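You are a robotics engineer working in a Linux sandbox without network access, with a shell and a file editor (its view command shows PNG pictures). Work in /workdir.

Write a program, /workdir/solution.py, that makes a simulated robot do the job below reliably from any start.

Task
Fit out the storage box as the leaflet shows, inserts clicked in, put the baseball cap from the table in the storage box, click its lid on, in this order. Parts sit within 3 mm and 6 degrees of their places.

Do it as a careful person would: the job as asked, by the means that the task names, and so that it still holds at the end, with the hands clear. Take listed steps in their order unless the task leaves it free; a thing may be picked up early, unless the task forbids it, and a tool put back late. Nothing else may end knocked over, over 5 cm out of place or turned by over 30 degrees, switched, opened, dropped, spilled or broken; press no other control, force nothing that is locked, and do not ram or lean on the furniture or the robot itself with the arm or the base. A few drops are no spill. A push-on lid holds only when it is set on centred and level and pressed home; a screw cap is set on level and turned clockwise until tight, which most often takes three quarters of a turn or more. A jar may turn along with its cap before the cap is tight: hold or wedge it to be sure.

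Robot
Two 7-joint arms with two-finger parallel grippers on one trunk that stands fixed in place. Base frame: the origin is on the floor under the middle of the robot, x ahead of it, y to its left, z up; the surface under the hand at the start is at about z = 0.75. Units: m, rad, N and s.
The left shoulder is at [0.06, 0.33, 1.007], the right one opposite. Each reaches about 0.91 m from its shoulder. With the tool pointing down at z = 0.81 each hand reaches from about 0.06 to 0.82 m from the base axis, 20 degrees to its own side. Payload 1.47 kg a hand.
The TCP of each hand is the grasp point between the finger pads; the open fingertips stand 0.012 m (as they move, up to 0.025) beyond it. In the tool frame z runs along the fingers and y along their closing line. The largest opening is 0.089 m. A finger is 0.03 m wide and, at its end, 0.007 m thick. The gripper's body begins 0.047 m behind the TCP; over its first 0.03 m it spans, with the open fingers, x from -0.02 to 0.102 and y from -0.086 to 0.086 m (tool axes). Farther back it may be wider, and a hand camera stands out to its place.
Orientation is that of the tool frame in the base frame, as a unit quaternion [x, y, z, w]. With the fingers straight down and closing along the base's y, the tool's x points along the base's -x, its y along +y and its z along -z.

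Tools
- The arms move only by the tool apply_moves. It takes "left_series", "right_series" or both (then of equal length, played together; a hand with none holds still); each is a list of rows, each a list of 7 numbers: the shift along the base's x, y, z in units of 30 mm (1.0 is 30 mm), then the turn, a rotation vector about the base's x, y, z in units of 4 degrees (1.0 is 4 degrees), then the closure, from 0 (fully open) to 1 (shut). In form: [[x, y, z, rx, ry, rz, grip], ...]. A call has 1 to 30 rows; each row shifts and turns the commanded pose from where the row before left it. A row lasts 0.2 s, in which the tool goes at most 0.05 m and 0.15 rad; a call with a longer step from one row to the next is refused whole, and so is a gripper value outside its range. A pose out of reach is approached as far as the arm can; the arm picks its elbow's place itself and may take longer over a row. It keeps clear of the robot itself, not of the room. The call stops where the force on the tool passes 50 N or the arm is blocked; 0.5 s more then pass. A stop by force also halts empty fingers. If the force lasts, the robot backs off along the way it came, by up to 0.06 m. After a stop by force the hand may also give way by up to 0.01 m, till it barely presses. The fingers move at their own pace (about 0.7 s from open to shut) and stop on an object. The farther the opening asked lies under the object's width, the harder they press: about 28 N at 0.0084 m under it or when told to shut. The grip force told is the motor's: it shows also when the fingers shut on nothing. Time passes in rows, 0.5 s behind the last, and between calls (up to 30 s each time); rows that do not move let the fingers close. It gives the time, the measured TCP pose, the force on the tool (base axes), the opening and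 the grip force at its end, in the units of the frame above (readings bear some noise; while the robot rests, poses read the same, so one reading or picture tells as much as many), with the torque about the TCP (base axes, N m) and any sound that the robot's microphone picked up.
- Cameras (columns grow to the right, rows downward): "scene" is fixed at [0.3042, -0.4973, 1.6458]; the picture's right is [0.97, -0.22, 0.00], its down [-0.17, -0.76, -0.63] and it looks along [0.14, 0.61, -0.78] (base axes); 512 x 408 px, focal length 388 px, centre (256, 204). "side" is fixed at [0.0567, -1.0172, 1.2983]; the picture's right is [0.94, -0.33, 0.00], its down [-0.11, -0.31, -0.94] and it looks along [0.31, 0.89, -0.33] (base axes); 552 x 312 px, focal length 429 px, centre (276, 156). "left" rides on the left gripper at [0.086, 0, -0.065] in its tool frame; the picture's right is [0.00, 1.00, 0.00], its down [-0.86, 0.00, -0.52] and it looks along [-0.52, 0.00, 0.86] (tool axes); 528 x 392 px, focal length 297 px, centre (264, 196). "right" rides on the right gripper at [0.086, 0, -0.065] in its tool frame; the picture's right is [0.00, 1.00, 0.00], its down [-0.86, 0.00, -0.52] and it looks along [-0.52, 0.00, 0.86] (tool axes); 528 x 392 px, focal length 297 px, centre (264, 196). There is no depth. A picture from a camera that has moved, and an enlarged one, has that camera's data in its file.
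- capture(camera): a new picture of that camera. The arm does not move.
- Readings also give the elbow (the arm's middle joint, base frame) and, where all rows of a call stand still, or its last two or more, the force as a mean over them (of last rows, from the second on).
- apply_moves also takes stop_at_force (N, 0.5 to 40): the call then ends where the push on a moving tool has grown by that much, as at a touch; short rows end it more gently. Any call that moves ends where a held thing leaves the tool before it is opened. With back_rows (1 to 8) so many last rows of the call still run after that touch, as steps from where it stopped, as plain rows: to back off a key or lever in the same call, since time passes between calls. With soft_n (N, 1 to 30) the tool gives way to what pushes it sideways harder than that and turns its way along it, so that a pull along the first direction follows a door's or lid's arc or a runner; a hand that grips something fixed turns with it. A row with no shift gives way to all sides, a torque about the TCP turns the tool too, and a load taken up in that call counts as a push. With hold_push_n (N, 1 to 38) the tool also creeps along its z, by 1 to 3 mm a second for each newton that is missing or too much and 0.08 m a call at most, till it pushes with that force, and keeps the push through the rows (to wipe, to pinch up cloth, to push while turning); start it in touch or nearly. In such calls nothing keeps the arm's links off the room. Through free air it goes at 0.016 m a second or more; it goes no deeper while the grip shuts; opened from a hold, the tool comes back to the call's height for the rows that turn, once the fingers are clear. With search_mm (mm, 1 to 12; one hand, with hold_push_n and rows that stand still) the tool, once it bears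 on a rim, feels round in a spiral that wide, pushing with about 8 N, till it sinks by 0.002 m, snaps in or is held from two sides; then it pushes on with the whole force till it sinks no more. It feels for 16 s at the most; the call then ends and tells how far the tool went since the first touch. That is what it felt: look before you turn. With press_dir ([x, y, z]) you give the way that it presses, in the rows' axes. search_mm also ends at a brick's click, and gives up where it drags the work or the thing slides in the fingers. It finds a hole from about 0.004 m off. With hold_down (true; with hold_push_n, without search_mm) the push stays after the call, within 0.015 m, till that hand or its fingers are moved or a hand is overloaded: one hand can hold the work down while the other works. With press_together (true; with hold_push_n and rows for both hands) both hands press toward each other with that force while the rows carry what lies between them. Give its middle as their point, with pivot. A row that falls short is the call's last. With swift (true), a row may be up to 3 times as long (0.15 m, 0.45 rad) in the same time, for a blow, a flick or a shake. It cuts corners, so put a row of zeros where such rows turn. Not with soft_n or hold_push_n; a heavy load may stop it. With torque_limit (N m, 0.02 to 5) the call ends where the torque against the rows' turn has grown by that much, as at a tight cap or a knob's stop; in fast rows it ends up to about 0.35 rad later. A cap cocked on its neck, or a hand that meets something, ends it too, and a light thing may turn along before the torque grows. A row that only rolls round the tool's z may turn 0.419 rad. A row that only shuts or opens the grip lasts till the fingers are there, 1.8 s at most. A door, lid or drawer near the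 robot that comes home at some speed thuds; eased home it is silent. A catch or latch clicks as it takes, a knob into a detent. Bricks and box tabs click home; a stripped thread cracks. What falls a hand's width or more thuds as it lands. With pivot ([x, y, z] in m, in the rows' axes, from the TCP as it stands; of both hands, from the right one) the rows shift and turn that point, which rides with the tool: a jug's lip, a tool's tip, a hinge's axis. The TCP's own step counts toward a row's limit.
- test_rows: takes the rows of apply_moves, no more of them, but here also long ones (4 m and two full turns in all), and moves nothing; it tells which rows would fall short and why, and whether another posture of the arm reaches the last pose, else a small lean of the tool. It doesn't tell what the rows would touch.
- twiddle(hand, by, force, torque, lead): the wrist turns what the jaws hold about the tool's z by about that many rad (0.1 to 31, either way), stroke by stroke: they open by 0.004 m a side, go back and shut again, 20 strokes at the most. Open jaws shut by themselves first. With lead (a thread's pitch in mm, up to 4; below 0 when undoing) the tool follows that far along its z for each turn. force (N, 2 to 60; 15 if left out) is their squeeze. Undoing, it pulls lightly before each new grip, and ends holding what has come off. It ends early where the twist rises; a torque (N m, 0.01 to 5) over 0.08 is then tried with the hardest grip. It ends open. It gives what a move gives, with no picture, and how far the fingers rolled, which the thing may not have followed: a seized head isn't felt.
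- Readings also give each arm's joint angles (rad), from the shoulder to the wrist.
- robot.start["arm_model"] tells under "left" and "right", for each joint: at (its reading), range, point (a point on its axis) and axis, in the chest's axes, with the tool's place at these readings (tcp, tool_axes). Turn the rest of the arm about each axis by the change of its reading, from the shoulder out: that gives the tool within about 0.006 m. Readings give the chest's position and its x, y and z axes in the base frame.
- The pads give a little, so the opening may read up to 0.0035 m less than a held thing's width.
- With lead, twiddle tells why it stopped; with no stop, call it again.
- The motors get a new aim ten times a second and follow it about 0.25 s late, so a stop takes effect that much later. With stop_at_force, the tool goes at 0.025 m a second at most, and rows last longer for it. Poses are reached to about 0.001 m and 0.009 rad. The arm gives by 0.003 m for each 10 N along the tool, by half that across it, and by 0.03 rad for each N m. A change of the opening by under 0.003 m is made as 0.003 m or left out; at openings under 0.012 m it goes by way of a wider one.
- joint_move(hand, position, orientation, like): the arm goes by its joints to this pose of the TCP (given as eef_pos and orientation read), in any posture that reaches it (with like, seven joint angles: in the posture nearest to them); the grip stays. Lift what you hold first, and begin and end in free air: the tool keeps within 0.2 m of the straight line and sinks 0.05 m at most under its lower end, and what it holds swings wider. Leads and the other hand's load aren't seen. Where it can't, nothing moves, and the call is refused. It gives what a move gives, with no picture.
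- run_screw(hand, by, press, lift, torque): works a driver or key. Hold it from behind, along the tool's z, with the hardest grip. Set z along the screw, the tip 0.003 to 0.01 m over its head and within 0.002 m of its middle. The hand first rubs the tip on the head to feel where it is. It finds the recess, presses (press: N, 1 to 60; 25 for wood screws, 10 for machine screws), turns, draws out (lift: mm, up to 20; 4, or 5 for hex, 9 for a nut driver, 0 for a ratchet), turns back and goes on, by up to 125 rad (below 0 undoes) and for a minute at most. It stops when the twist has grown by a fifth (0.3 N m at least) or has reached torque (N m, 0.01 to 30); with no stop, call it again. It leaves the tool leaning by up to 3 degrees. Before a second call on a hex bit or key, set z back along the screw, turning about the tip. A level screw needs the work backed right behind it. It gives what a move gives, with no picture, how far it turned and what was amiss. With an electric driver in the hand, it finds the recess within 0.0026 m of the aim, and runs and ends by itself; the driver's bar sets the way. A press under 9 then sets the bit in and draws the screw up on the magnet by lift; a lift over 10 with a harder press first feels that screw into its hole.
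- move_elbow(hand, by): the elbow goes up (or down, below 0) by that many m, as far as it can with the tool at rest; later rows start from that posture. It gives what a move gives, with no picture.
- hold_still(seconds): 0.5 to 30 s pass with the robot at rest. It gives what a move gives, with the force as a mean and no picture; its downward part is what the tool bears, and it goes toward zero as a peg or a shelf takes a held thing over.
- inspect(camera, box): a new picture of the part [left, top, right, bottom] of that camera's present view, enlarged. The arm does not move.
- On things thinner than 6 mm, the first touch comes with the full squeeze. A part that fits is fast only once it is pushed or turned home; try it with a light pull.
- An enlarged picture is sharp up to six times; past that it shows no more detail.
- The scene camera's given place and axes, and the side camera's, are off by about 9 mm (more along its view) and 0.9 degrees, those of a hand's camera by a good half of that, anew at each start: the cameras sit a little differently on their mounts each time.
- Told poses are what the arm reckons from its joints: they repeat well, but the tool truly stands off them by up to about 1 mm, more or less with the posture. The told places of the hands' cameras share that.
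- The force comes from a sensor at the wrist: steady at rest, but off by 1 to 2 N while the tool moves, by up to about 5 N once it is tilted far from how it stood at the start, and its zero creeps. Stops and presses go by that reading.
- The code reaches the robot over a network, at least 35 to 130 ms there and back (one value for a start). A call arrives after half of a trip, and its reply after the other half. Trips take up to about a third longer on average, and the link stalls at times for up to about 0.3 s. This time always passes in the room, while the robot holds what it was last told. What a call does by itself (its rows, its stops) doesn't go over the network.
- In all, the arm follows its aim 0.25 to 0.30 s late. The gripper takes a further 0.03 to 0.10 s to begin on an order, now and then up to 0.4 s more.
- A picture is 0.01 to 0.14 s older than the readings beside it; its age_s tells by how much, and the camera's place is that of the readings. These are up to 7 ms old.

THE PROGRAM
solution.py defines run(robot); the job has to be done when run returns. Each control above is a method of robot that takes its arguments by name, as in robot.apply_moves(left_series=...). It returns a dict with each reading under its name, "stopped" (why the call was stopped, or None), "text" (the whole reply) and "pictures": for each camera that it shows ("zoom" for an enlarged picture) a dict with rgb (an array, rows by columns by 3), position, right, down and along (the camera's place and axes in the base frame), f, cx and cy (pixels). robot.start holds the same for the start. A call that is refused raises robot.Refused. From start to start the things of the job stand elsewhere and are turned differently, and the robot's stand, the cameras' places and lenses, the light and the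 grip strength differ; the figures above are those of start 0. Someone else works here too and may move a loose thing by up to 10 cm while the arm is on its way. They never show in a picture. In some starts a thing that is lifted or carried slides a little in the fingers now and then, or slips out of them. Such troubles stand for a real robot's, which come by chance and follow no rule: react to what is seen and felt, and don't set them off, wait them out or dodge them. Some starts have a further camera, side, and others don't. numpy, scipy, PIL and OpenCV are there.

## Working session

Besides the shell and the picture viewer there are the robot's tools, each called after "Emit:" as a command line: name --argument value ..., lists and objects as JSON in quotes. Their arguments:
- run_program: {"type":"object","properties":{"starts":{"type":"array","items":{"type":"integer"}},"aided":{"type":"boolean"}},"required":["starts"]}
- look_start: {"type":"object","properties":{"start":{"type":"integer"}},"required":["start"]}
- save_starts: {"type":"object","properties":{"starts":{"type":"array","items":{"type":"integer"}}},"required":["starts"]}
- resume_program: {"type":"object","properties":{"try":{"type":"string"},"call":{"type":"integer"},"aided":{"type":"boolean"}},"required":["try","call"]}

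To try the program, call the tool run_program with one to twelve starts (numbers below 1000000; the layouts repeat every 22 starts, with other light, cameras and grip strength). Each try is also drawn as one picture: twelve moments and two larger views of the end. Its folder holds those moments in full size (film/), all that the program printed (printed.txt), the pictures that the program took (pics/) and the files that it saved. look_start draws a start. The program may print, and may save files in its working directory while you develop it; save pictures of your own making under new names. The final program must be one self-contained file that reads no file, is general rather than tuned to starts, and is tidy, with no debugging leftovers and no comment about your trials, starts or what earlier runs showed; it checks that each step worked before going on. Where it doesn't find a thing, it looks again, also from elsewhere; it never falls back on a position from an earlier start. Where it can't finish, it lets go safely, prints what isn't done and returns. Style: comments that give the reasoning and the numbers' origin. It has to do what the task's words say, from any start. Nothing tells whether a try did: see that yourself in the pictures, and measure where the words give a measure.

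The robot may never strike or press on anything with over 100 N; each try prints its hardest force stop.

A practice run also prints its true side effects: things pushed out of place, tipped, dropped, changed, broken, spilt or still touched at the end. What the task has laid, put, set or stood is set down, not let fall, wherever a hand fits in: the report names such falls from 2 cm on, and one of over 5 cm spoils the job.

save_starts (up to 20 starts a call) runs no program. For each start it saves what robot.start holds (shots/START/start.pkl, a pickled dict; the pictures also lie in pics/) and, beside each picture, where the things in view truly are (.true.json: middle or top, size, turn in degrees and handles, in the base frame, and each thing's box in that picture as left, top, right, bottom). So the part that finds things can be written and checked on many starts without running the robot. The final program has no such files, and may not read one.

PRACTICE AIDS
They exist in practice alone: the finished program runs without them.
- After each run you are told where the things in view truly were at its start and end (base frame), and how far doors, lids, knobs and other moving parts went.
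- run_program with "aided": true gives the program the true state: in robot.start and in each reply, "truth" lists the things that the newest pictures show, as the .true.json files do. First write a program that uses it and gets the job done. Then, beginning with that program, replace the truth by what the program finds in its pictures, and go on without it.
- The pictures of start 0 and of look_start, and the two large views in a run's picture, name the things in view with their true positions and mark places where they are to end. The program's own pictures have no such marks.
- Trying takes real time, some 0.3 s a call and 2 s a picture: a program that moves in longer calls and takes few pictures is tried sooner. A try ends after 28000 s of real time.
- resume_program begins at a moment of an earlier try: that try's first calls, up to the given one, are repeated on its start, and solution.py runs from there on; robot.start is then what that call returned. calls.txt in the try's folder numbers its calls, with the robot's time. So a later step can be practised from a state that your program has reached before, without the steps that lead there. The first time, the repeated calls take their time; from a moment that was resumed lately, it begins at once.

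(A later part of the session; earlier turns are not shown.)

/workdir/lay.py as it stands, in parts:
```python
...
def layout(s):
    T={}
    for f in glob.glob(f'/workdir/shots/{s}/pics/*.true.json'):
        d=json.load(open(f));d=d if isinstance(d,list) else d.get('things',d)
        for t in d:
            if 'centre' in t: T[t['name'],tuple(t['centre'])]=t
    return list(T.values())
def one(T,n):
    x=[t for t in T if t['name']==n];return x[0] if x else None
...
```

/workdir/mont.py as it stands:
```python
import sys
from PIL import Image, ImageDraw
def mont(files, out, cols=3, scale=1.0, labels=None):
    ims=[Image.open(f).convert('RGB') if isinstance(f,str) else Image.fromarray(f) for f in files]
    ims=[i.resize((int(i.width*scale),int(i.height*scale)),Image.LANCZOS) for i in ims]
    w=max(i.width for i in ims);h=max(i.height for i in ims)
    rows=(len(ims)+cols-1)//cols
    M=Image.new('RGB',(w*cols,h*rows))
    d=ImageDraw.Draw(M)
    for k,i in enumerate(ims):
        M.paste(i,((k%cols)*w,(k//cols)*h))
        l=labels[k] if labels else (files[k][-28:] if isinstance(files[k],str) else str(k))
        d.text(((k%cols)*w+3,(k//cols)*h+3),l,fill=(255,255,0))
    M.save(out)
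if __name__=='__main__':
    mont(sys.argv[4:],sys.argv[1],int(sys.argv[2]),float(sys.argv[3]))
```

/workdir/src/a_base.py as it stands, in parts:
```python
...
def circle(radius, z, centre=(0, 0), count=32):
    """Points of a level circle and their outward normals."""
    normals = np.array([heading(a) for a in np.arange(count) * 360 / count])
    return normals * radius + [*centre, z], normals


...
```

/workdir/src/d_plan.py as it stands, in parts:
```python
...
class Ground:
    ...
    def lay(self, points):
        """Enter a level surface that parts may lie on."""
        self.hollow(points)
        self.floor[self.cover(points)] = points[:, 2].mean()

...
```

View /tmp/a.png

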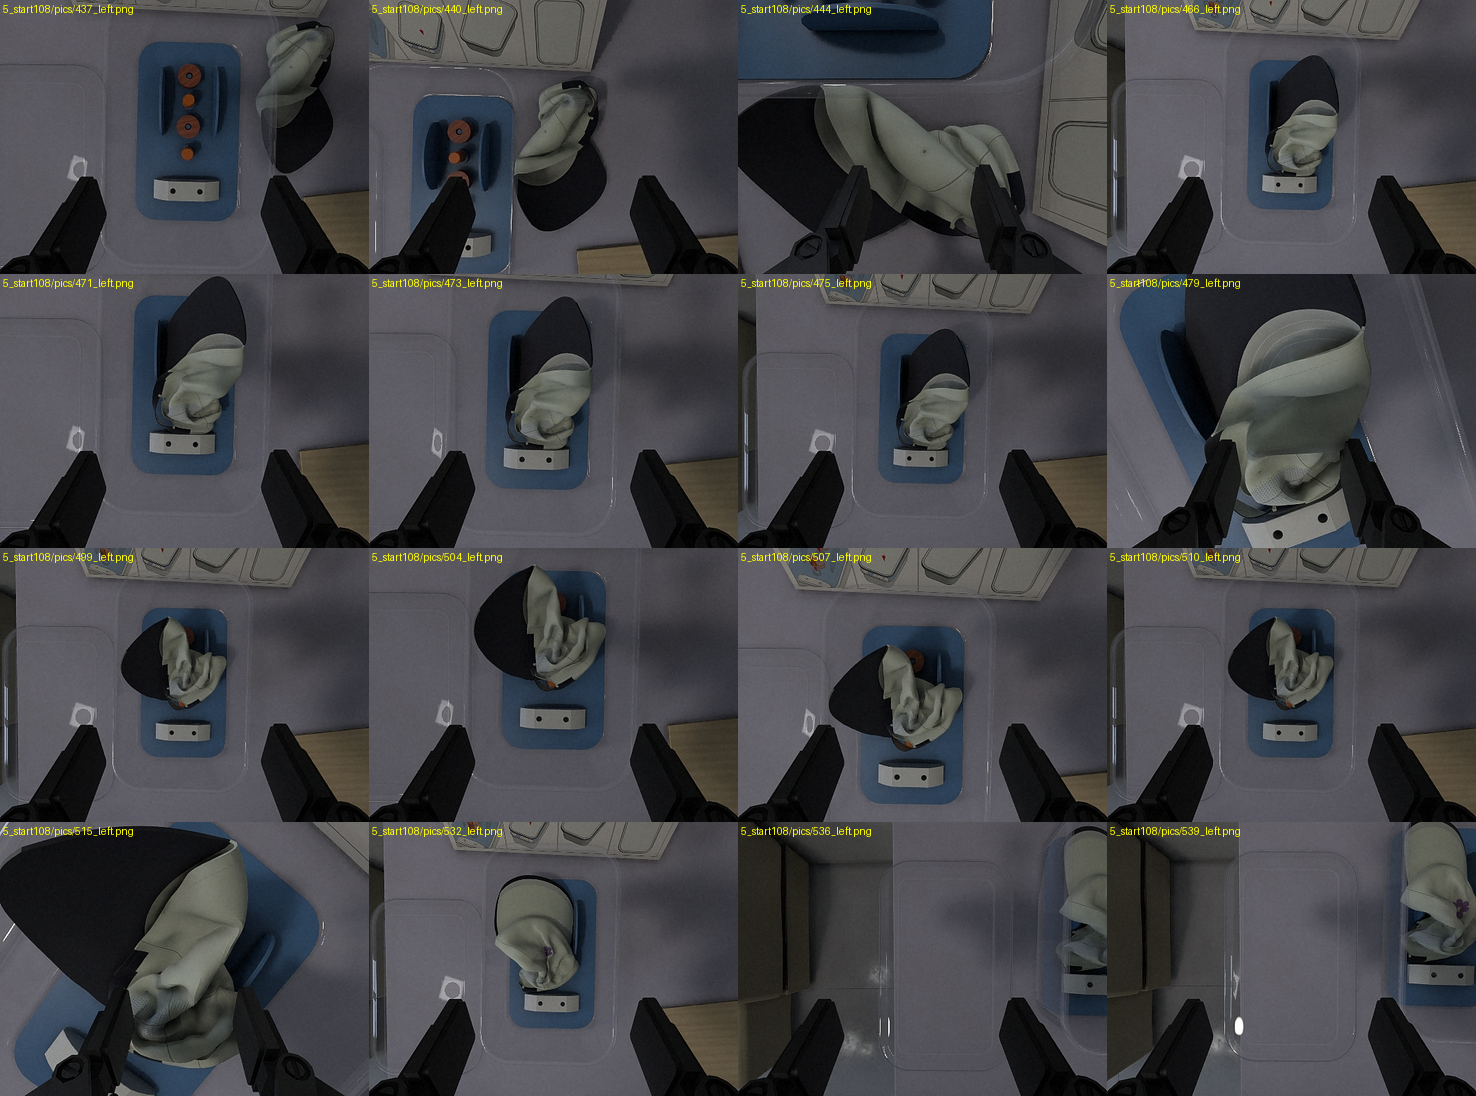

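View /tmp/b.png

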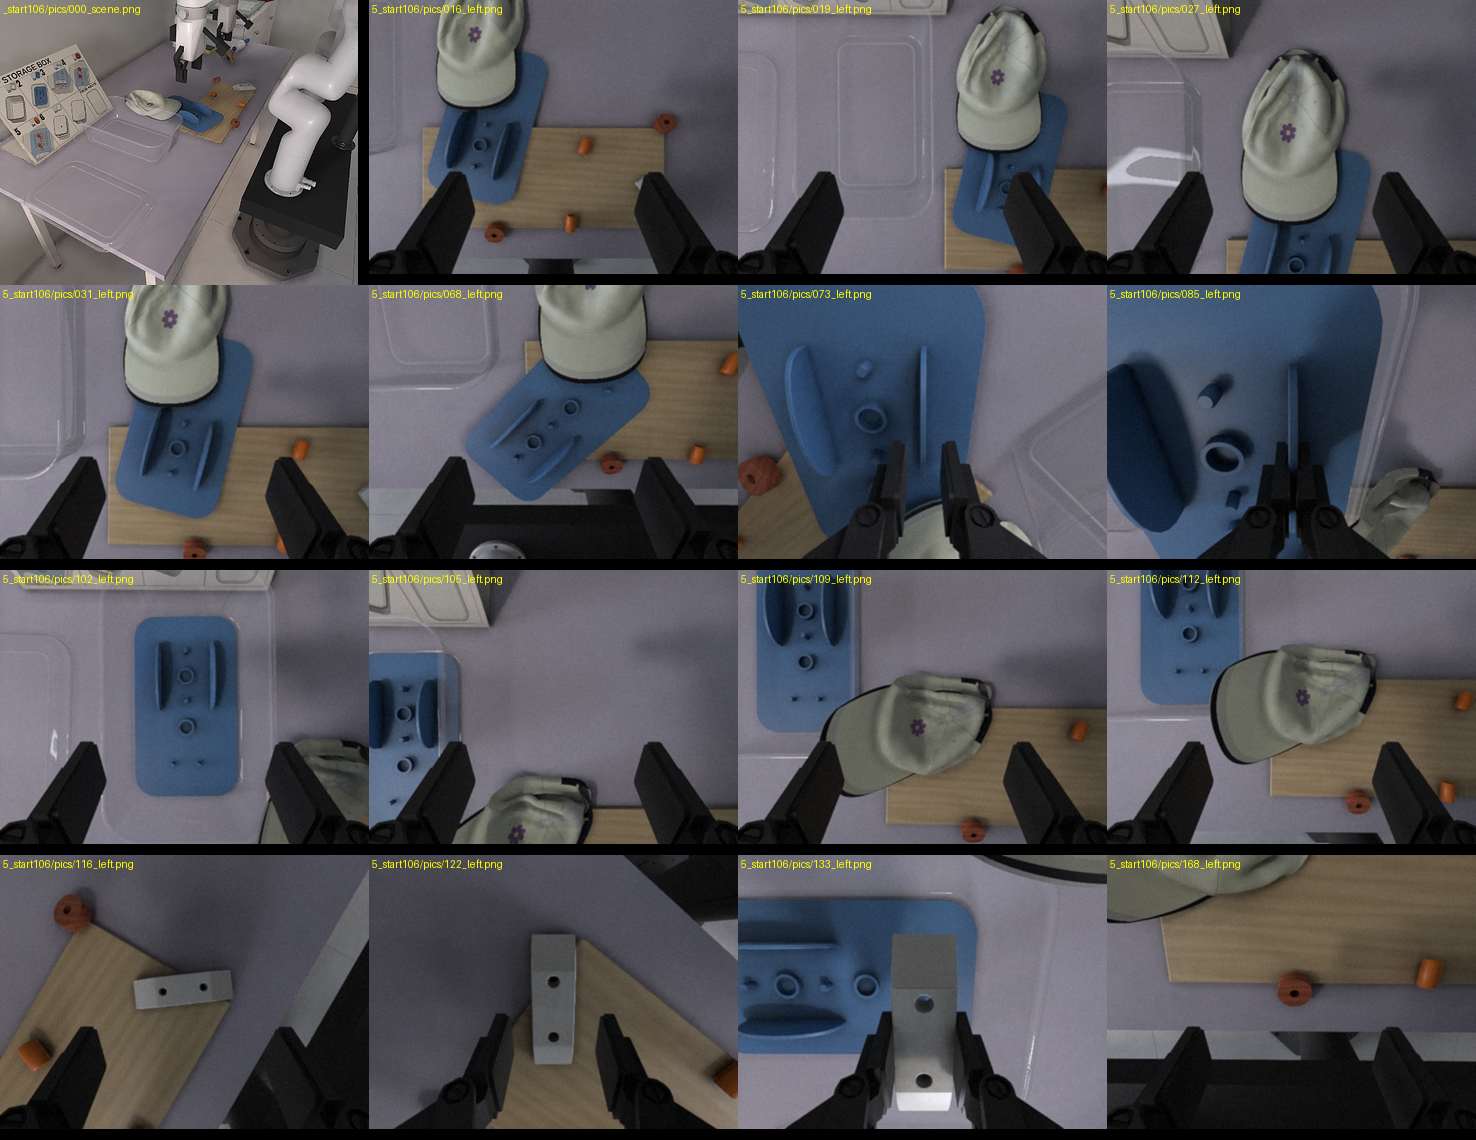

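```bash
cd /workdir; P=runs/045_start106/pics; python3 mont.py /tmp/b.png 4 0.7 $(for n in 598 615 618 622 638 641 644 674 677 681 700 703 707 725 728 776; do echo $P/${n}_left.png; done); sed -n '565,725p' runs/045_start106/calls.txt | awk '{printf "%s@%s:%s ",$1,$2,substr($4,1,3)}'
```

```text
565@872.5:cap 566@873.9:app 567@875.8:joi 568@876.9:app 569@877.0:cap 570@878.0:app 571@884.7:app 572@891.4:app 573@892.6:app 574@894.4:app 575@895.5:app 576@897.1:app 577@898.2:app 578@900.4:app 579@901.5:app 580@902.3:app 581@903.6:app 582@905.1:joi 583@906.2:app 584@906.2:cap 585@907.7:joi 586@908.8:app 587@908.9:cap 588@910.1:joi 589@911.1:app 590@911.2:cap 591@912.9:app 592@913.0:cap 593@914.5:joi 594@915.5:app 595@915.6:cap 596@916.8:joi 597@917.8:app 598@917.9:cap 599@920.1:joi 600@921.1:app 601@921.2:cap 602@923.5:joi 603@924.5:app 604@924.6:cap 605@925.8:joi 606@926.8:app 607@926.9:cap 608@928.6:joi 609@929.7:app 610@929.8:cap 611@931.6:joi 612@932.7:app 613@932.8:cap 614@934.0:joi 615@935.0:app 616@935.1:cap 617@937.5:joi 618@938.5:app 619@938.6:cap 620@941.1:joi 621@942.1:app 622@942.2:cap 623@943.6:app 624@945.4:joi 625@946.5:app 626@946.5:cap 627@947.6:app 628@954.3:app 629@961.0:app 630@966.6:app 631@970.0:app 632@975.3:app 633@978.1:app 634@980.2:app 635@981.9:app 636@983.2:app 637@988.4:app 638@989.6:app 639@990.7:app 640@991.9:app 641@993.4:app 642@994.9:joi 643@996.0:app 644@996.1:cap 645@997.4:joi 646@998.4:app 647@998.5:cap 648@999.9:app 649@1001.0:joi 650@1002.1:app 651@1002.1:cap 652@1003.2:app 653@1009.9:app 654@1016.5:app 655@1018.0:app 656@1021.5:app 657@1024.9:app 658@1027.8:app 659@1029.6:app 660@1031.2:app 661@1032.7:app 662@1034.2:app 663@1036.4:app 664@1038.1:app 665@1039.3:app 666@1041.2:joi 667@1042.3:app 668@1042.4:cap 669@1044.4:joi 670@1045.5:app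 671@1045.6:cap 672@1047.5:joi 673@1048.5:app 674@1048.6:cap 675@1049.5:cap 676@1052.7:app 677@1054.9:joi 678@1058.1:app 679@1059.8:app 680@1062.5:app 681@1063.8:app 682@1064.6:app 683@1065.5:app 684@1067.1:app 685@1068.4:app 686@1069.6:app 687@1071.8:app 688@1074.0:joi 689@1075.0:app 690@1075.1:cap 691@1075.9:cap 692@1078.6:app 693@1080.5:joi 694@1084.6:app 695@1086.7:app 696@1087.5:app 697@1091.2:app 698@1092.4:app 699@1094.2:app 700@1098.9:app 701@1104.5:app 702@1105.6:app 703@1106.7:app 704@1107.7:app 705@1109.8:app 706@1112.8:app 707@1114.0:app 708@1114.9:app 709@1115.8:app 710@1118.8:app 711@1120.9:app 712@1123.3:joi 713@1124.3:app 714@1125.4:app 715@1126.4:app 716@1127.3:app 717@1128.3:app 718@1128.4:cap 719@1133.9:joi 720@1134.9:app 721@1135.2:cap 722@1142.3:joi 723@1143.3:app 724@1143.4:cap 725@1147.4:app 
```

View /tmp/b.png

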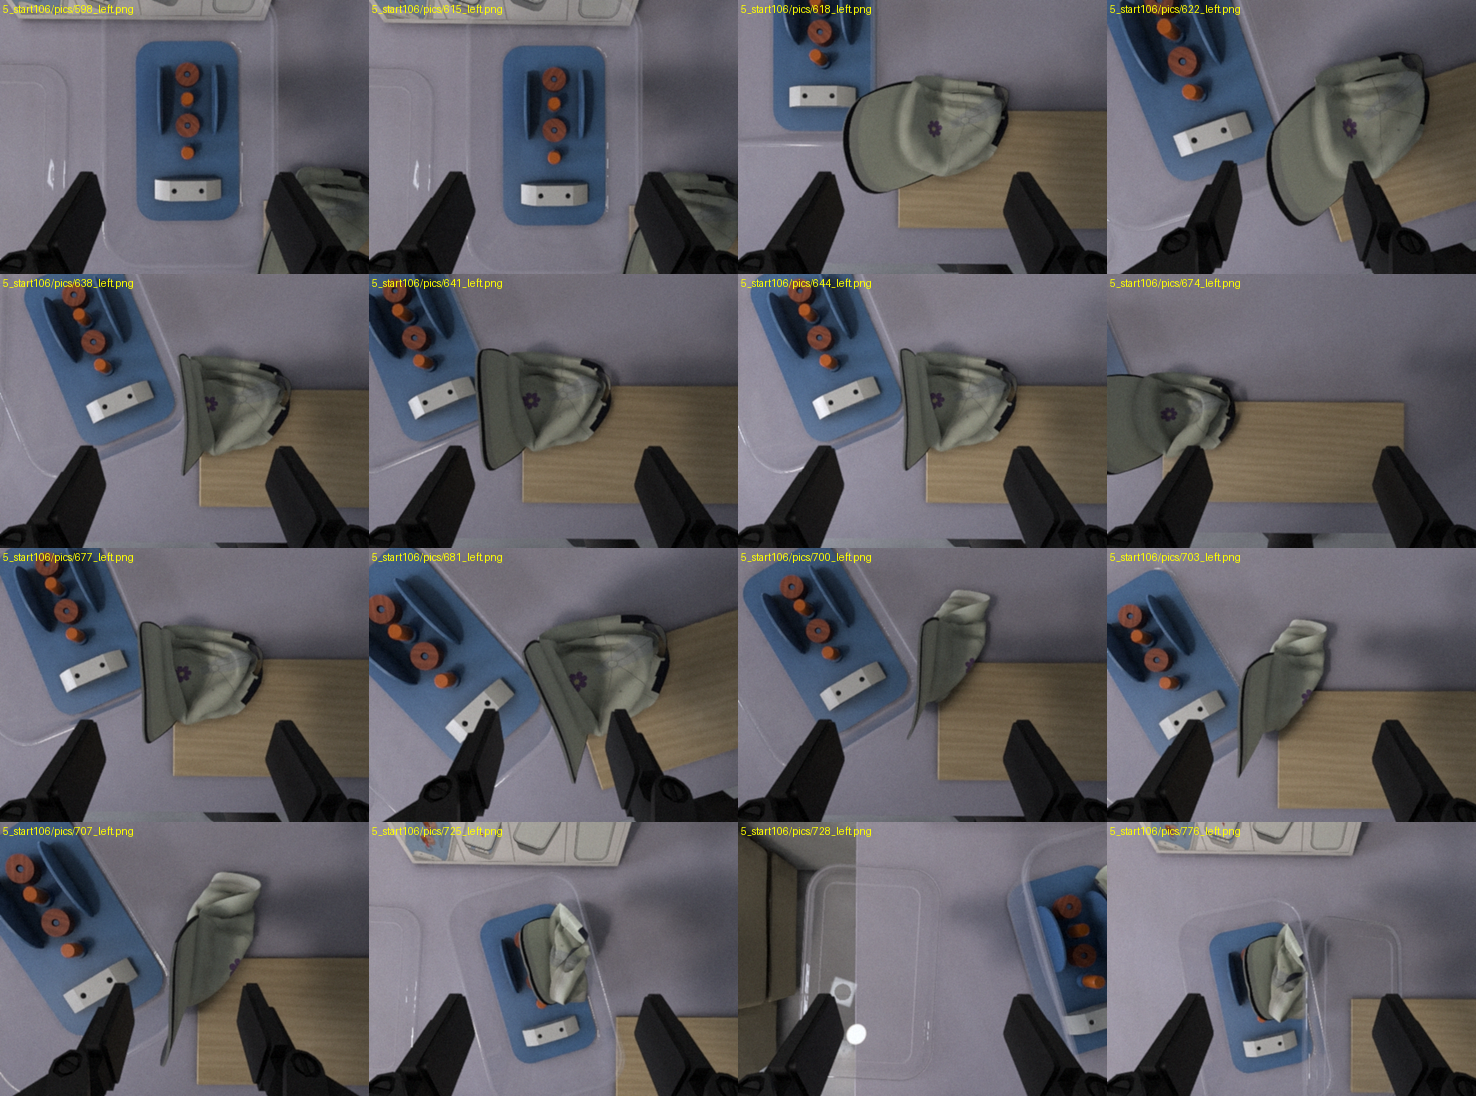

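```bash
cd /workdir; cat lay.py | head -50; cat off.py; cat dev2.py; cat build.py; cat t44.py
```

```text
import json,glob,pickle,numpy as np
def layout(s):
    T={}
    for f in glob.glob(f'/workdir/shots/{s}/pics/*.true.json'):
        d=json.load(open(f));d=d if isinstance(d,list) else d.get('things',d)
        for t in d:
            if 'centre' in t: T[t['name'],tuple(t['centre'])]=t
    return list(T.values())
def one(T,n):
    x=[t for t in T if t['name']==n];return x[0] if x else None
if __name__=='__main__':
    for s in range(22):
        T=layout(s)+(layout(s+22) if s<18 else [])
        b,l,u,c,bd=[one(T,n) for n in('storage box','box lid','crown support','baseball cap','cap storage board')]
        az=np.degrees(np.arctan2(u['centre'][1]-.33,u['centre'][0]-.06))
        print(s,'box',b['centre'][:2],b['yaw'],'lid',l and l['centre'][:2],l and l['yaw'],'sup',u['centre'][:2],u['yaw'],'roll %.0f'%((u['yaw']+90-az+180)%360-180),'cap',c['centre'][:2],'board',bd['centre'][:2],bd['yaw'])
    st=pickle.load(open('shots/0/start.pkl','rb'));m=st['arm_model']['left']
    print(np.round(m['range'],2).tolist());print(np.round(m['point'],3).tolist())
import pickle,glob,time
for f in sorted(glob.glob('/workdir/src/[a-e]_*.py')): exec(compile(open(f).read(),f,'exec'))
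from mont import mont
np.set_printoptions(precision=2,suppress=True,linewidth=170)
S=(0,1,2,3,4,5,6,7,9,10,14)
_c={}
def load(s,run='011'):
    if (s,run) in _c: return _c[s,run]
    D=pickle.load(open(f'/workdir/runs/{run}_start{s}/log.pkl','rb'));E={}
    for h in('left','right'):
        e=E[h]=Eye();ps=[c for c in D['log'] if c['cam']==h and c['f']<400 and c['last'][h+'_finger_gap']>.088]
        if not ps: continue
        e.ok=calibrate(e,ps[:3]);balance(e,ps[:2])
    for c in D['log']: c['v']=View(c,E[c['cam']],c['last'][c['cam']+'_eef_pos'],c['last'][c['cam']+'_finger_gap'])
    D['E']=E;_c[s,run]=D
    return D
def truth(c,name): return [t for t in c['read']['truth'] if t['name']==name and 'centre' in t]
def draw(v,pts,k=2,col=(255,255,0),im=None):
    im=cv2.resize(v.rgb,None,fx=k,fy=k,interpolation=cv2.INTER_CUBIC).clip(0,255).astype('u1') if im is None else im
    for u in v.project(pts): cv2.circle(im,tuple(np.round((u+.5)*k-.5).astype(int).tolist()),1,col,-1)
    return im
def loadlog(run):
    D=pickle.load(open(f'/workdir/runs/{run}/log.pkl','rb'))['log']
    for c in D:
        last=[x for x in D if x['cam']==c['cam']][-1]['eye']
        e=Eye();e.mount=Pose(*last[:2]);e.white=last[2]
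        c['v']=View(c,e,c['last'][c['cam']+'_eef_pos'],c['last'][c['cam']+'_finger_gap'])
    return D

# ======== development wrapper
import pickle,traceback,time,builtins
np.set_printoptions(precision=4,suppress=True,linewidth=200)
LIMIT=1700;LOG=[];TRACE=[];STATES={};STACK=[];N=[0];TRUTH={};T=[0.]
def tr(*a): TRACE.append('%4d %6.1f %s%s'%(N[0],T[0],'  '*len(STACK),' '.join(map(str,a))))
def print(*a): tr('PRINT',*a);builtins.print(*a)
def short(x):
    if isinstance(x,Pose): return 'P(%s yaw %.1f tilt %.1f)'%(x.t,x.yaw,x.tilt)
    if isinstance(x,Part): return '%s%s%.2f%s'%(x.kind.__name__,short(x.pose),x.share,' sure'*int(x.sure))
    if isinstance(x,Cap): return 'Cap(%s pinch %s yaw %.0f)'%(x.t,x.pinch,x.yaw)
    if isinstance(x,Arm): return x.side
    if isinstance(x,Grip): return 'Grip(lean %s face %.0f open %.3f seats %s)'%(x.lean,facing_of(x.tool.R),x.opening,x.seats)
    if isinstance(x,type): return x.__name__
    if isinstance(x,(list,tuple)): return '['+' '.join(short(y) for y in x)+']'
    if isinstance(x,float): return '%.4f'%x
    if isinstance(x,(View,Ground,Job)) or callable(x): return '.'
    return str(x)
class Spy:
    def __init__(s,r): s.r=r;s.start=r.start;s.Refused=r.Refused
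    def __getattr__(s,n):
        def f(**k):
            if T[0]>LIMIT: raise RuntimeError('dev time limit')
            N[0]+=1;a=getattr(s.r,n)(**k);T[0]=a.get('time_s',T[0])
            if n not in('capture','inspect','test_rows'):
                h=k.get('hand') or ('left' if 'left_series' in k else 'right');rows=k.get(h+'_series',[])
                o=[l[:160] for l in a['text'].split('\n') if l and not l.startswith(('left_','right_','left j','right j','chest','time','stopped'))]
                tr('.',h[0],n[:5],len(rows),np.array(a[h+'_eef_pos']),'F',np.round(a[h+'_ft_force'],1),'g',a[h+'_finger_gap'],a[h+'_grasp_force'],(a['stopped'] or '')[:110],o or '')
            s.last=a;return a
        return f
def _picture(self):
    a=self.robot.capture(camera=self.side);c=dict(a['pictures'][self.side]);tt=[t for t in a.get('truth') or [] if 'centre' in t]
    LOG.append(dict(c,cam=self.side,tag='/'.join(STACK),call=N[0],read={'truth':tt},last={k:v for k,v in self.readings.items() if k not in('pictures','text','arm_model','truth')},eye=(self.eye.mount.R,self.eye.mount.t,self.eye.white)))
    ch=[]
    for t in tt:
        key=(t['name'],tuple(t['centre']),t.get('yaw'),t.get('tilt'))
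        old=TRUTH.setdefault(t['name'],[])
        if not any(np.linalg.norm(np.subtract(o[1],key[1]))<.0016 and abs((o[2] or 0)-(key[2] or 0))<2 for o in old[-2:]): old.append(key);ch.append('%s %s y%s t%s'%(t['name'][-7:],t['centre'],t.get('yaw'),t.get('tilt',t.get('top_z'))))
    tr('PIC',len(LOG)-1,self.side,'; '.join(ch));return c
Arm.picture=_picture
def spy(cls,n):
    f=getattr(cls,n)
    def g(self,*a,**k):
        tr('>',n,*map(short,a));STACK.append(n)
        try: r=f(self,*a,**k)
        finally: STACK.pop()
        if r is not None and not isinstance(r,(View,Ground)): tr('<',n,short(r))
        return r
    setattr(cls,n,g)
for n,f in list(vars(Job).items()):
    if callable(f) and n not in('__init__','attempt','steps','on_table','arm_near','use','ground','at_seat','note_support','likeliest','seated_parts','note_part'): spy(Job,n)
for n in('touch','press','repose'): spy(Arm,n)
def plain(x):
    if isinstance(x,Pose): return ('Pose',x.R.tolist(),x.t.tolist())
    if isinstance(x,Part): return ('Part',x.kind.__name__,plain(x.pose),bool(x.sure))
    if isinstance(x,Cap): return ('Cap',x.outline.tolist(),x.pinch.tolist(),float(x.yaw))
    if isinstance(x,Arm): return ('Arm',plain(x.eye.mount),x.eye.white.tolist(),x.closure)
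    if isinstance(x,type): return ('kind',x.__name__)
    if isinstance(x,np.ndarray): return ('arr',x.tolist())
    if isinstance(x,(list,tuple)): return (type(x).__name__,[plain(y) for y in x])
    return ('v',float(x) if isinstance(x,np.floating) else x)
def rich(p,old=None):
    k=p[0]
    if k=='Pose': return Pose(*p[1:])
    if k=='Part': return Part(globals()[p[1]],rich(p[2]),sure=len(p)>3 and p[3])
    if k=='Cap': return Cap(np.array(p[1]),np.array(p[2]),p[3])
    if k=='Arm': old.eye.mount=rich(p[1]);old.eye.white=np.array(p[2]);old.closure=p[3];return old
    if k=='kind': return globals()[p[1]]
    if k=='arr': return np.array(p[1])
    if k in('list','tuple'): return getattr(builtins,k)(rich(y) for y in p[1])
    return p[1]
RESUME=None
_run=run;_steps=Job.steps;_attempt=Job.attempt
def steps(self):
    s=_steps(self);self.k=0
    if RESUME:
        self.k,N[0],st=RESUME
        for n,p in st.items(): setattr(self,n,rich(p,getattr(self,n,None)))
    return s[self.k:]
def attempt(self,name,*a,**k):
    STATES[self.k]=(self.k,N[0],{n:plain(v) for n,v in vars(self).items() if n not in('robot','let_go','k','arm')});tr('==== step',self.k,name);self.k+=1
    return _attempt(self,name,*a,**k)
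Job.steps=steps;Job.attempt=attempt
def run(robot):
    t0=time.process_time()
    try: _run(Spy(robot))
    except Exception: print(traceback.format_exc()[-900:])
    tr('cpu %.0f'%(time.process_time()-t0))
    open('trace.txt','w').write('\n'.join(TRACE)+'\n');pickle.dump(dict(log=LOG,states=STATES),open('log.pkl','wb'))
def _spyf(n):
    f=globals()[n]
    def g(*a,**k):
        r=f(*a,**k);tr('=',n,short(r) if n!='plan_lid' else (short(r[0]),round(90-bearing(r[1].R[:,2]))));return r
    globals()[n]=g
for n in('off_centre','plan_lid','cap_pinch','find_table_edge'): _spyf(n)
# build.py            -> final; build.py dev [run step] [patch.py] -> with trace wrapper (resuming at that step of that run)
import sys,glob,pickle
s=''.join(open(f).read() for f in sorted(glob.glob('/workdir/src/*.py')))
a=sys.argv[1:]
if a:
    for p in [x for x in a if x.endswith('.py')]: s+='\n'+open(p).read();a.remove(p)
    s+=open('/workdir/dev2.py').read()
if len(a)>1:
    st=pickle.load(open(glob.glob(f'/workdir/runs/{a[1]}*/log.pkl')[0],'rb'))['states'][int(a[2])]
    s+='\nRESUME=%r\n'%(st,);print('resume at call',st[1])
open('/workdir/solution.py','w').write(s)
compile(s,'solution.py','exec')
import sys;A=sys.argv[1:];sys.argv=sys.argv[:1]
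exec(open('t14.py').read().split("if __name__")[0])
def plan(part,g,board):
    o=part.kind.__name__[:3]+':'
    for _ in range(6):
        grip=next((x for x in free_grips(L,part,g,proper_grips) if x.seats),None)
        if grip: return o+'L'
        for grips,arm in product((proper_grips,rough_grips),(L,R) if part.t[1]>-.1 else (R,L)):
            spot=None
            for grip in islice(free_grips(arm,part,g,grips),4):
                spot=free_spot(arm,[L,R],part,grip,g,board.t[0]-.06)
                if spot: break
            if spot: break
        else: return o+'FAIL'
        part=spot[1];o+='%s%s%s>'%(arm.side[0],'' if grips is proper_grips else '~','(lying)' if part.lying else '(inv)' if part.upside_down else '')
    return o+'LOOP'
for s in map(int,A):
    board,box,cap,sup,parts,l=world(s);out=[];t0=time.time();fit=None
    for kind in(Support,Rest,Ring,Ring,Capsule,Capsule):
        c=[p for p in parts if p.kind is kind]
        if kind is not Support and not c: out.append('none');continue
        part=sup if kind is Support else max(c,key=lambda p:p.pose.t[1])
        if part in parts: parts.remove(part)
        g=chart_ground(board,box,cap,parts,fit);out.append(plan(part,g,board));fit=box.shifted(BOX_FLOOR*UP)
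    x,y=box.t[:2]+[-.08,-.16];Z=lambda h:(x,y,TABLE+h);Y=turn(UP,s*37)
    odd=[Part(Ring,Pose(Y@turn([1,0,0],90),Z(.0185))),Part(Ring,Pose(Y@OVER.R,Z(.008)),sure=True),Part(Rest,Pose(turn(UP,s*3-30)@turn([1,0,0],90),Z(.016))),Part(Rest,Pose(turn(UP,s*3-30)@OVER.R,Z(.01))),
         Part(Capsule,fit*Pose.level(*SOCKETS[1],.017)*OVER,sure=True),Part(Ring,fit*Pose.level(*RING_PEGS[s%2],.011)*OVER,sure=True)]
    out+=['|']+[plan(p,g,board) for p in odd]
    g=chart_ground(board,box,cap,[],None)
    out+=[plan(Part(Support,p),g,board) for p in(box*Pose.level(.1,-.03,.05,10)*Pose(turn([0,1,0],35)),box*Pose.level(.03,0,.1,20),box*Pose.level(0,0,.003,180))]
    print(s,' '.join(out),'%.0fs'%(time.time()-t0),flush=True)
```

```bash
cd /workdir; cat shots/18/pics/000_scene.true.json | head -c 2500; echo; ls shots | tr '\n' ' '; ls runs | tr '\n' ' '
```

```text
{"time_s": 0.0, "things": [{"name": "storage box", "centre": [0.625, 0.391, 0.8], "size": [0.224, 0.358, 0.1], "yaw": -89.0, "tilt": 0, "foot_top_z": [0.75, 0.85], "box": [141, 122, 290, 236]}, {"name": "crown support", "centre": [0.528, 0.126, 0.778], "size": [0.176, 0.308, 0.042], "yaw": 75.0, "tilt": 3, "foot_top_z": [0.75, 0.807], "box": [281, 128, 365, 196]}, {"name": "brim rest", "centre": [0.371, -0.211, 0.768], "size": [0.11, 0.032, 0.02], "yaw": -143.0, "tilt": 0, "foot_top_z": [0.758, 0.778], "box": [399, 120, 438, 133]}, {"name": "cedar ring", "centre": [0.31, 0.109, 0.764], "size": [0.038, 0.036, 0.016], "yaw": 97.0, "tilt": 22, "foot_top_z": [0.749, 0.779], "box": [372, 180, 388, 196]}, {"name": "drying capsule", "centre": [0.477, -0.065, 0.768], "size": [0.02, 0.02, 0.03], "yaw": -113.0, "tilt": 90, "foot_top_z": [0.755, 0.781], "box": [357, 129, 368, 139]}, {"name": "cedar ring", "centre": [0.523, -0.222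, 0.764], "size": [0.038, 0.036, 0.016], "yaw": -162.0, "tilt": 20, "foot_top_z": [0.748, 0.779], "box": [371, 104, 384, 113]}, {"name": "drying capsule", "centre": [0.329, -0.039, 0.768], "size": [0.02, 0.02, 0.03], "yaw": 86.0, "tilt": 90, "foot_top_z": [0.756, 0.779], "box": [396, 153, 409, 163]}, {"name": "baseball cap", "centre": [0.713, 0.145, 0.769], "corners": [[0.828, 0.169, 0.755], [0.567, 0.217, 0.757], [0.56, 0.094, 0.771], [0.812, 0.083, 0.759]], "top_z": 0.795, "own_corners": [[0.576, 0.223, 0.754], [0.576, 0.078, 0.768], [0.791, 0.069, 0.76], [0.788, 0.199, 0.752]], "lies_open": 0.73, "box": [223, 119, 307, 169]}, {"name": "storage box", "top": [0.625, 0.391, 0.753], "size": [0.176, 0.3], "yaw": -89.0}, {"name": "box lid", "centre": [0.568, 0.704, 0.758], "size": [0.233, 0.367, 0.015], "yaw": -91.0, "tilt": 0, "foot_top_z": [0.75, 0.765], "box": [49, 212, 215, 352]}, {"name": "cap storage board", "centre": [0.415, 0.015, 0.754], "size": [0.48, 0.2, 0.008], "yaw": -90.0, "tilt": 0, "foot_top_z": [0.75, 0.758], "box": [282, 112, 435, 220]}]}
0 1 10 11 12 13 14 15 16 17 18 19 2 20 21 22 23 24 25 26 27 28 29 3 30 31 32 33 34 35 36 37 38 39 4 5 6 7 8 9 003_start0 004_start0 005_start0 006_start0 007_start11 007_start12 007_start13 007_start15 007_start19 008_start0 009_start11 010_start11 011_start0 011_start1 011_start10 011_start14 011_start2 011_start3 011_start4 011_start5 011_start6 011_start7 011_start9 012_start0 013_start0 014_start0 015_start0 016_start0 017_start0 018_start0 019_start0 020_start0 021_start0 022_start0 023_start0 024_start1 025_start1 025_start2 025_start5 025_start9 026_start2 027_start2 028_start9 029_start9 030_start9 031_start9 032_start9 033_start9 034_start9 035_start9 036_start9 037_start0 037_start1 037_start2 037_start3 038_start0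 039_start0 040_start24 040_start26 040_start28 040_start30 040_start31 040_start32 040_start34 040_start36 040_start38 040_start40 040_start42 040_start43 041_start27 041_start29 041_start31 041_start33 041_start35 041_start37 041_start39 041_start41 041_start43 041_start44 041_start45 041_start47 042_start49 042_start50 042_start53 042_start54 042_start55 042_start56 042_start57 042_start59 042_start61 042_start63 042_start64 042_start65 043_start53 044_start53 045_start100 045_start101 045_start102 045_start103 045_start104 045_start105 045_start106 045_start107 045_start108 045_start109 045_start111 
```

```bash
cd /workdir; cat > t70.py <<'E'
import lay,numpy as np,cv2
from PIL import Image
W=280;ims=[]
def rect(c,s,y):
    a=np.radians(y);R=np.array([[np.cos(a),-np.sin(a)],[np.sin(a),np.cos(a)]])
    return np.array([[1,1],[1,-1],[-1,-1],[-1,1]])*np.array(s[:2])/2@R.T+c[:2]
def px(p): p=np.asarray(p)[...,:2];return np.stack([(0.6-p[...,1])*W/1.0,(1.0-p[...,0])*W/1.0],-1).round().astype(np.int32)
for s in range(22):
    T=lay.layout(s)+(lay.layout(s+22) if s<18 else [])
    im=np.full((230,W,3),255,np.uint8)
    for n,col in(('cap storage board',(200,170,90)),('storage box',(150,150,150)),('crown support',(0,0,255)),('brim rest',(0,0,0))):
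        t=lay.one(T,n)
        if t: cv2.polylines(im,[px(rect(np.array(t['centre']),t['size'],t['yaw']))],True,col,1)
    u=lay.one(T,'crown support');a=np.radians(u['yaw']+90)
    cv2.circle(im,tuple(px(np.array(u['centre'][:2])+.05*np.array([np.cos(a),np.sin(a)])).tolist()),4,(0,0,255),-1)
    for t in T:
        if t['name'] in('cedar ring','drying capsule'): cv2.circle(im,tuple(px(t['centre']).tolist()),4,(255,100,0),-1)
    c=lay.one(T,'baseball cap');cv2.polylines(im,[px(c['corners'])],True,(0,150,0),2)
    A=cv2.intersectConvexConvex(cv2.convexHull(np.float32(c['corners'])[:,:2].copy()),cv2.convexHull(np.float32(rect(np.array(u['centre']),u['size'],u['yaw']))))[0]
    cv2.putText(im,'%d ov %.0f cm2'%(s,A*1e4),(3,14),0,.5,(255,0,0));cv2.rectangle(im,(0,0),(W-1,229),(0,0,0));ims.append(im)
from mont import mont
mont(ims,'/tmp/a.png',6,1,['']*22)
E
python3 t70.py; for d in runs/040_* runs/042_*; do s=${d##*start}; echo -n "$d L$((s%22)): "; grep -h "< search Cap" $d/trace.txt | head -3 | sed 's/.*Cap(//; s/pinch.*yaw/y/' | tr '\n' ' '; echo; done
```

```text
runs/040_start24 L2: [0.6876 0.0958 0.77  ] y -9) [0.6903 0.0966 0.77  ] y -10)  205  298.7       < search CapsuleP([ 0.5356 -0.0875  0.7611] yaw 1.7 tilt 88.2)1.00 
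runs/040_start26 L4: [0.7332 0.0457 0.77  ] y -9) [0.7005 0.0214 0.77  ] y -14)  313  461.6       < search CapsuleP([ 0.5128 -0.2728  0.7664] yaw 173.4 tilt 90.3)1.00 
runs/040_start28 L6: [ 0.6353 -0.0546  0.77  ] y -8) [ 0.6407 -0.0506  0.77  ] y -11)  230  339.4       < search CapsuleP([ 0.4315 -0.2997  0.7643] yaw -128.7 tilt 93.4)1.00 
runs/040_start30 L8: [ 0.7353 -0.0546  0.77  ] y -8) [ 0.741  -0.0384  0.77  ] y -18)  254  387.7       < search CapsuleP([ 0.3805 -0.2372  0.7676] yaw -146.7 tilt 90.5)1.00 
runs/040_start31 L9: [0.6346 0.0453 0.77  ] y -9) [0.6365 0.0442 0.77  ] y -9)  218  332.9       < search CapsuleP([ 0.3445 -0.1987  0.7659] yaw -128.6 tilt 90.4)1.00 
runs/040_start32 L10: [ 0.6868 -0.0004  0.77  ] y -9) [0.6878 0.0019 0.77  ] y -12)  232  331.9       < search CapsuleP([ 0.4156 -0.3462  0.7645] yaw 121.2 tilt 90.7)1.00 
runs/040_start34 L12: [ 0.6371 -0.0549  0.77  ] y -9) [ 0.6363 -0.055   0.77  ] y -9)  229  349.3       < search CapsuleP([ 0.4311 -0.3302  0.7635] yaw -102.9 tilt 88.7)1.00 
runs/040_start36 L14: [ 0.6887 -0.0023  0.77  ] y -8) [0.6941 0.0061 0.77  ] y -16)  227  326.3       < search CapsuleP([ 0.4951 -0.2412  0.7683] yaw 0.7 tilt 1.7)1.00 
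runs/040_start38 L16: [0.742 0.144 0.77 ] y -5) [0.748  0.1417 0.77  ] y -7)  221  317.6       < search CapsuleP([ 0.5483 -0.1057  0.7685] yaw -158.9 tilt 90.9)1.00 
runs/040_start40 L18: [0.6891 0.138  0.77  ] y -1) [0.5551 0.1356 0.77  ] y -47)  293  440.6       < search CapsuleP([ 0.3301 -0.0381  0.7665] yaw -158.6 tilt 90.9)1.00 
runs/040_start42 L20: [0.6421 0.1454 0.77  ] y -8) [0.6401 0.1451 0.77  ] y -11)  219  314.5       < search CapsuleP([ 0.4484 -0.1039  0.7693] yaw 0.1 tilt 0.1)1.00 
runs/040_start43 L21: [0.7356 0.1449 0.77  ] y -8) [0.7317 0.1569 0.77  ] y -18) 
runs/042_start49 L5: [ 0.6874 -0.059   0.77  ] y -2) [ 0.6951 -0.0523  0.77  ] y -10)  230  343.9       < search CapsuleP([ 0.4851 -0.3596  0.7655] yaw 9.3 tilt 90.3)1.00 
runs/042_start50 L6: [ 0.6354 -0.0551  0.77  ] y -8) [ 0.6441 -0.05    0.77  ] y -13)  237  335.8       < search CapsuleP([ 0.4317 -0.3     0.7649] yaw -152.7 tilt 93.0)1.00 
runs/042_start53 L9: [0.6359 0.0446 0.77  ] y -9) [0.6386 0.0432 0.77  ] y -9)  223  345.2       < search CapsuleP([ 0.345  -0.1992  0.7674] yaw -76.7 tilt 89.8)1.00 
runs/042_start54 L10: [ 0.6885 -0.0012  0.77  ] y -10) [0.6911 0.0042 0.77  ] y -14)  249  389.1       < search CapsuleP([ 0.4137 -0.3407  0.7643] yaw 85.3 tilt 90.3)1.00 
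runs/042_start55 L11: [0.735  0.0446 0.77  ] y -9) [0.7364 0.0428 0.77  ] y -9)  200  287.8       < search CapsuleP([ 0.4786 -0.2632  0.7651] yaw -172.9 tilt 92.7)1.00 
runs/042_start56 L12: [ 0.6377 -0.0566  0.77  ] y -9) [ 0.6382 -0.0566  0.77  ] y -9)  227  329.6       < search CapsuleP([ 0.4318 -0.3295  0.7641] yaw -110.7 tilt 87.6)1.00 
runs/042_start57 L13: [ 0.6857 -0.0053  0.77  ] y -9) [ 0.6861 -0.006   0.77  ] y -9)  205  295.4       < search CapsuleP([ 0.4817 -0.2869  0.7626] yaw -129.6 tilt 89.9)1.00 
runs/042_start59 L15: [0.6854 0.044  0.77  ] y -9) [0.6864 0.0433 0.77  ] y -9)  200  296.8       < search CapsuleP([ 0.537  -0.1721  0.7612] yaw 84.0 tilt 92.0)0.98 
runs/042_start61 L17: [0.6842 0.0958 0.77  ] y -8) [0.6929 0.0942 0.77  ] y -9)  191  275.0       < search CapsuleP([ 0.54   -0.1161  0.7598] yaw -2.9 tilt 88.2)1.00 
runs/042_start63 L19: [ 0.7357 -0.0066  0.77  ] y -9) [ 0.7358 -0.0073  0.77  ] y -9)  234  341.2       < search CapsuleP([ 0.344  -0.1511  0.76  ] yaw -162.2 tilt 89.0)1.00 
runs/042_start64 L20: [0.6377 0.1471 0.77  ] y -8) [0.6393 0.1508 0.77  ] y -13)  203  311.7       < search CapsuleP([ 0.203  -0.095   0.7612] yaw 15.9 tilt 90.4)1.00 
runs/042_start65 L21: [0.7365 0.1451 0.77  ] y -7) [0.7326 0.1587 0.77  ] y -15)  276  431.1       < search CapsuleP([ 0.5439 -0.1206  0.7707] yaw -0.1 tilt 0.6)1.00 
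```

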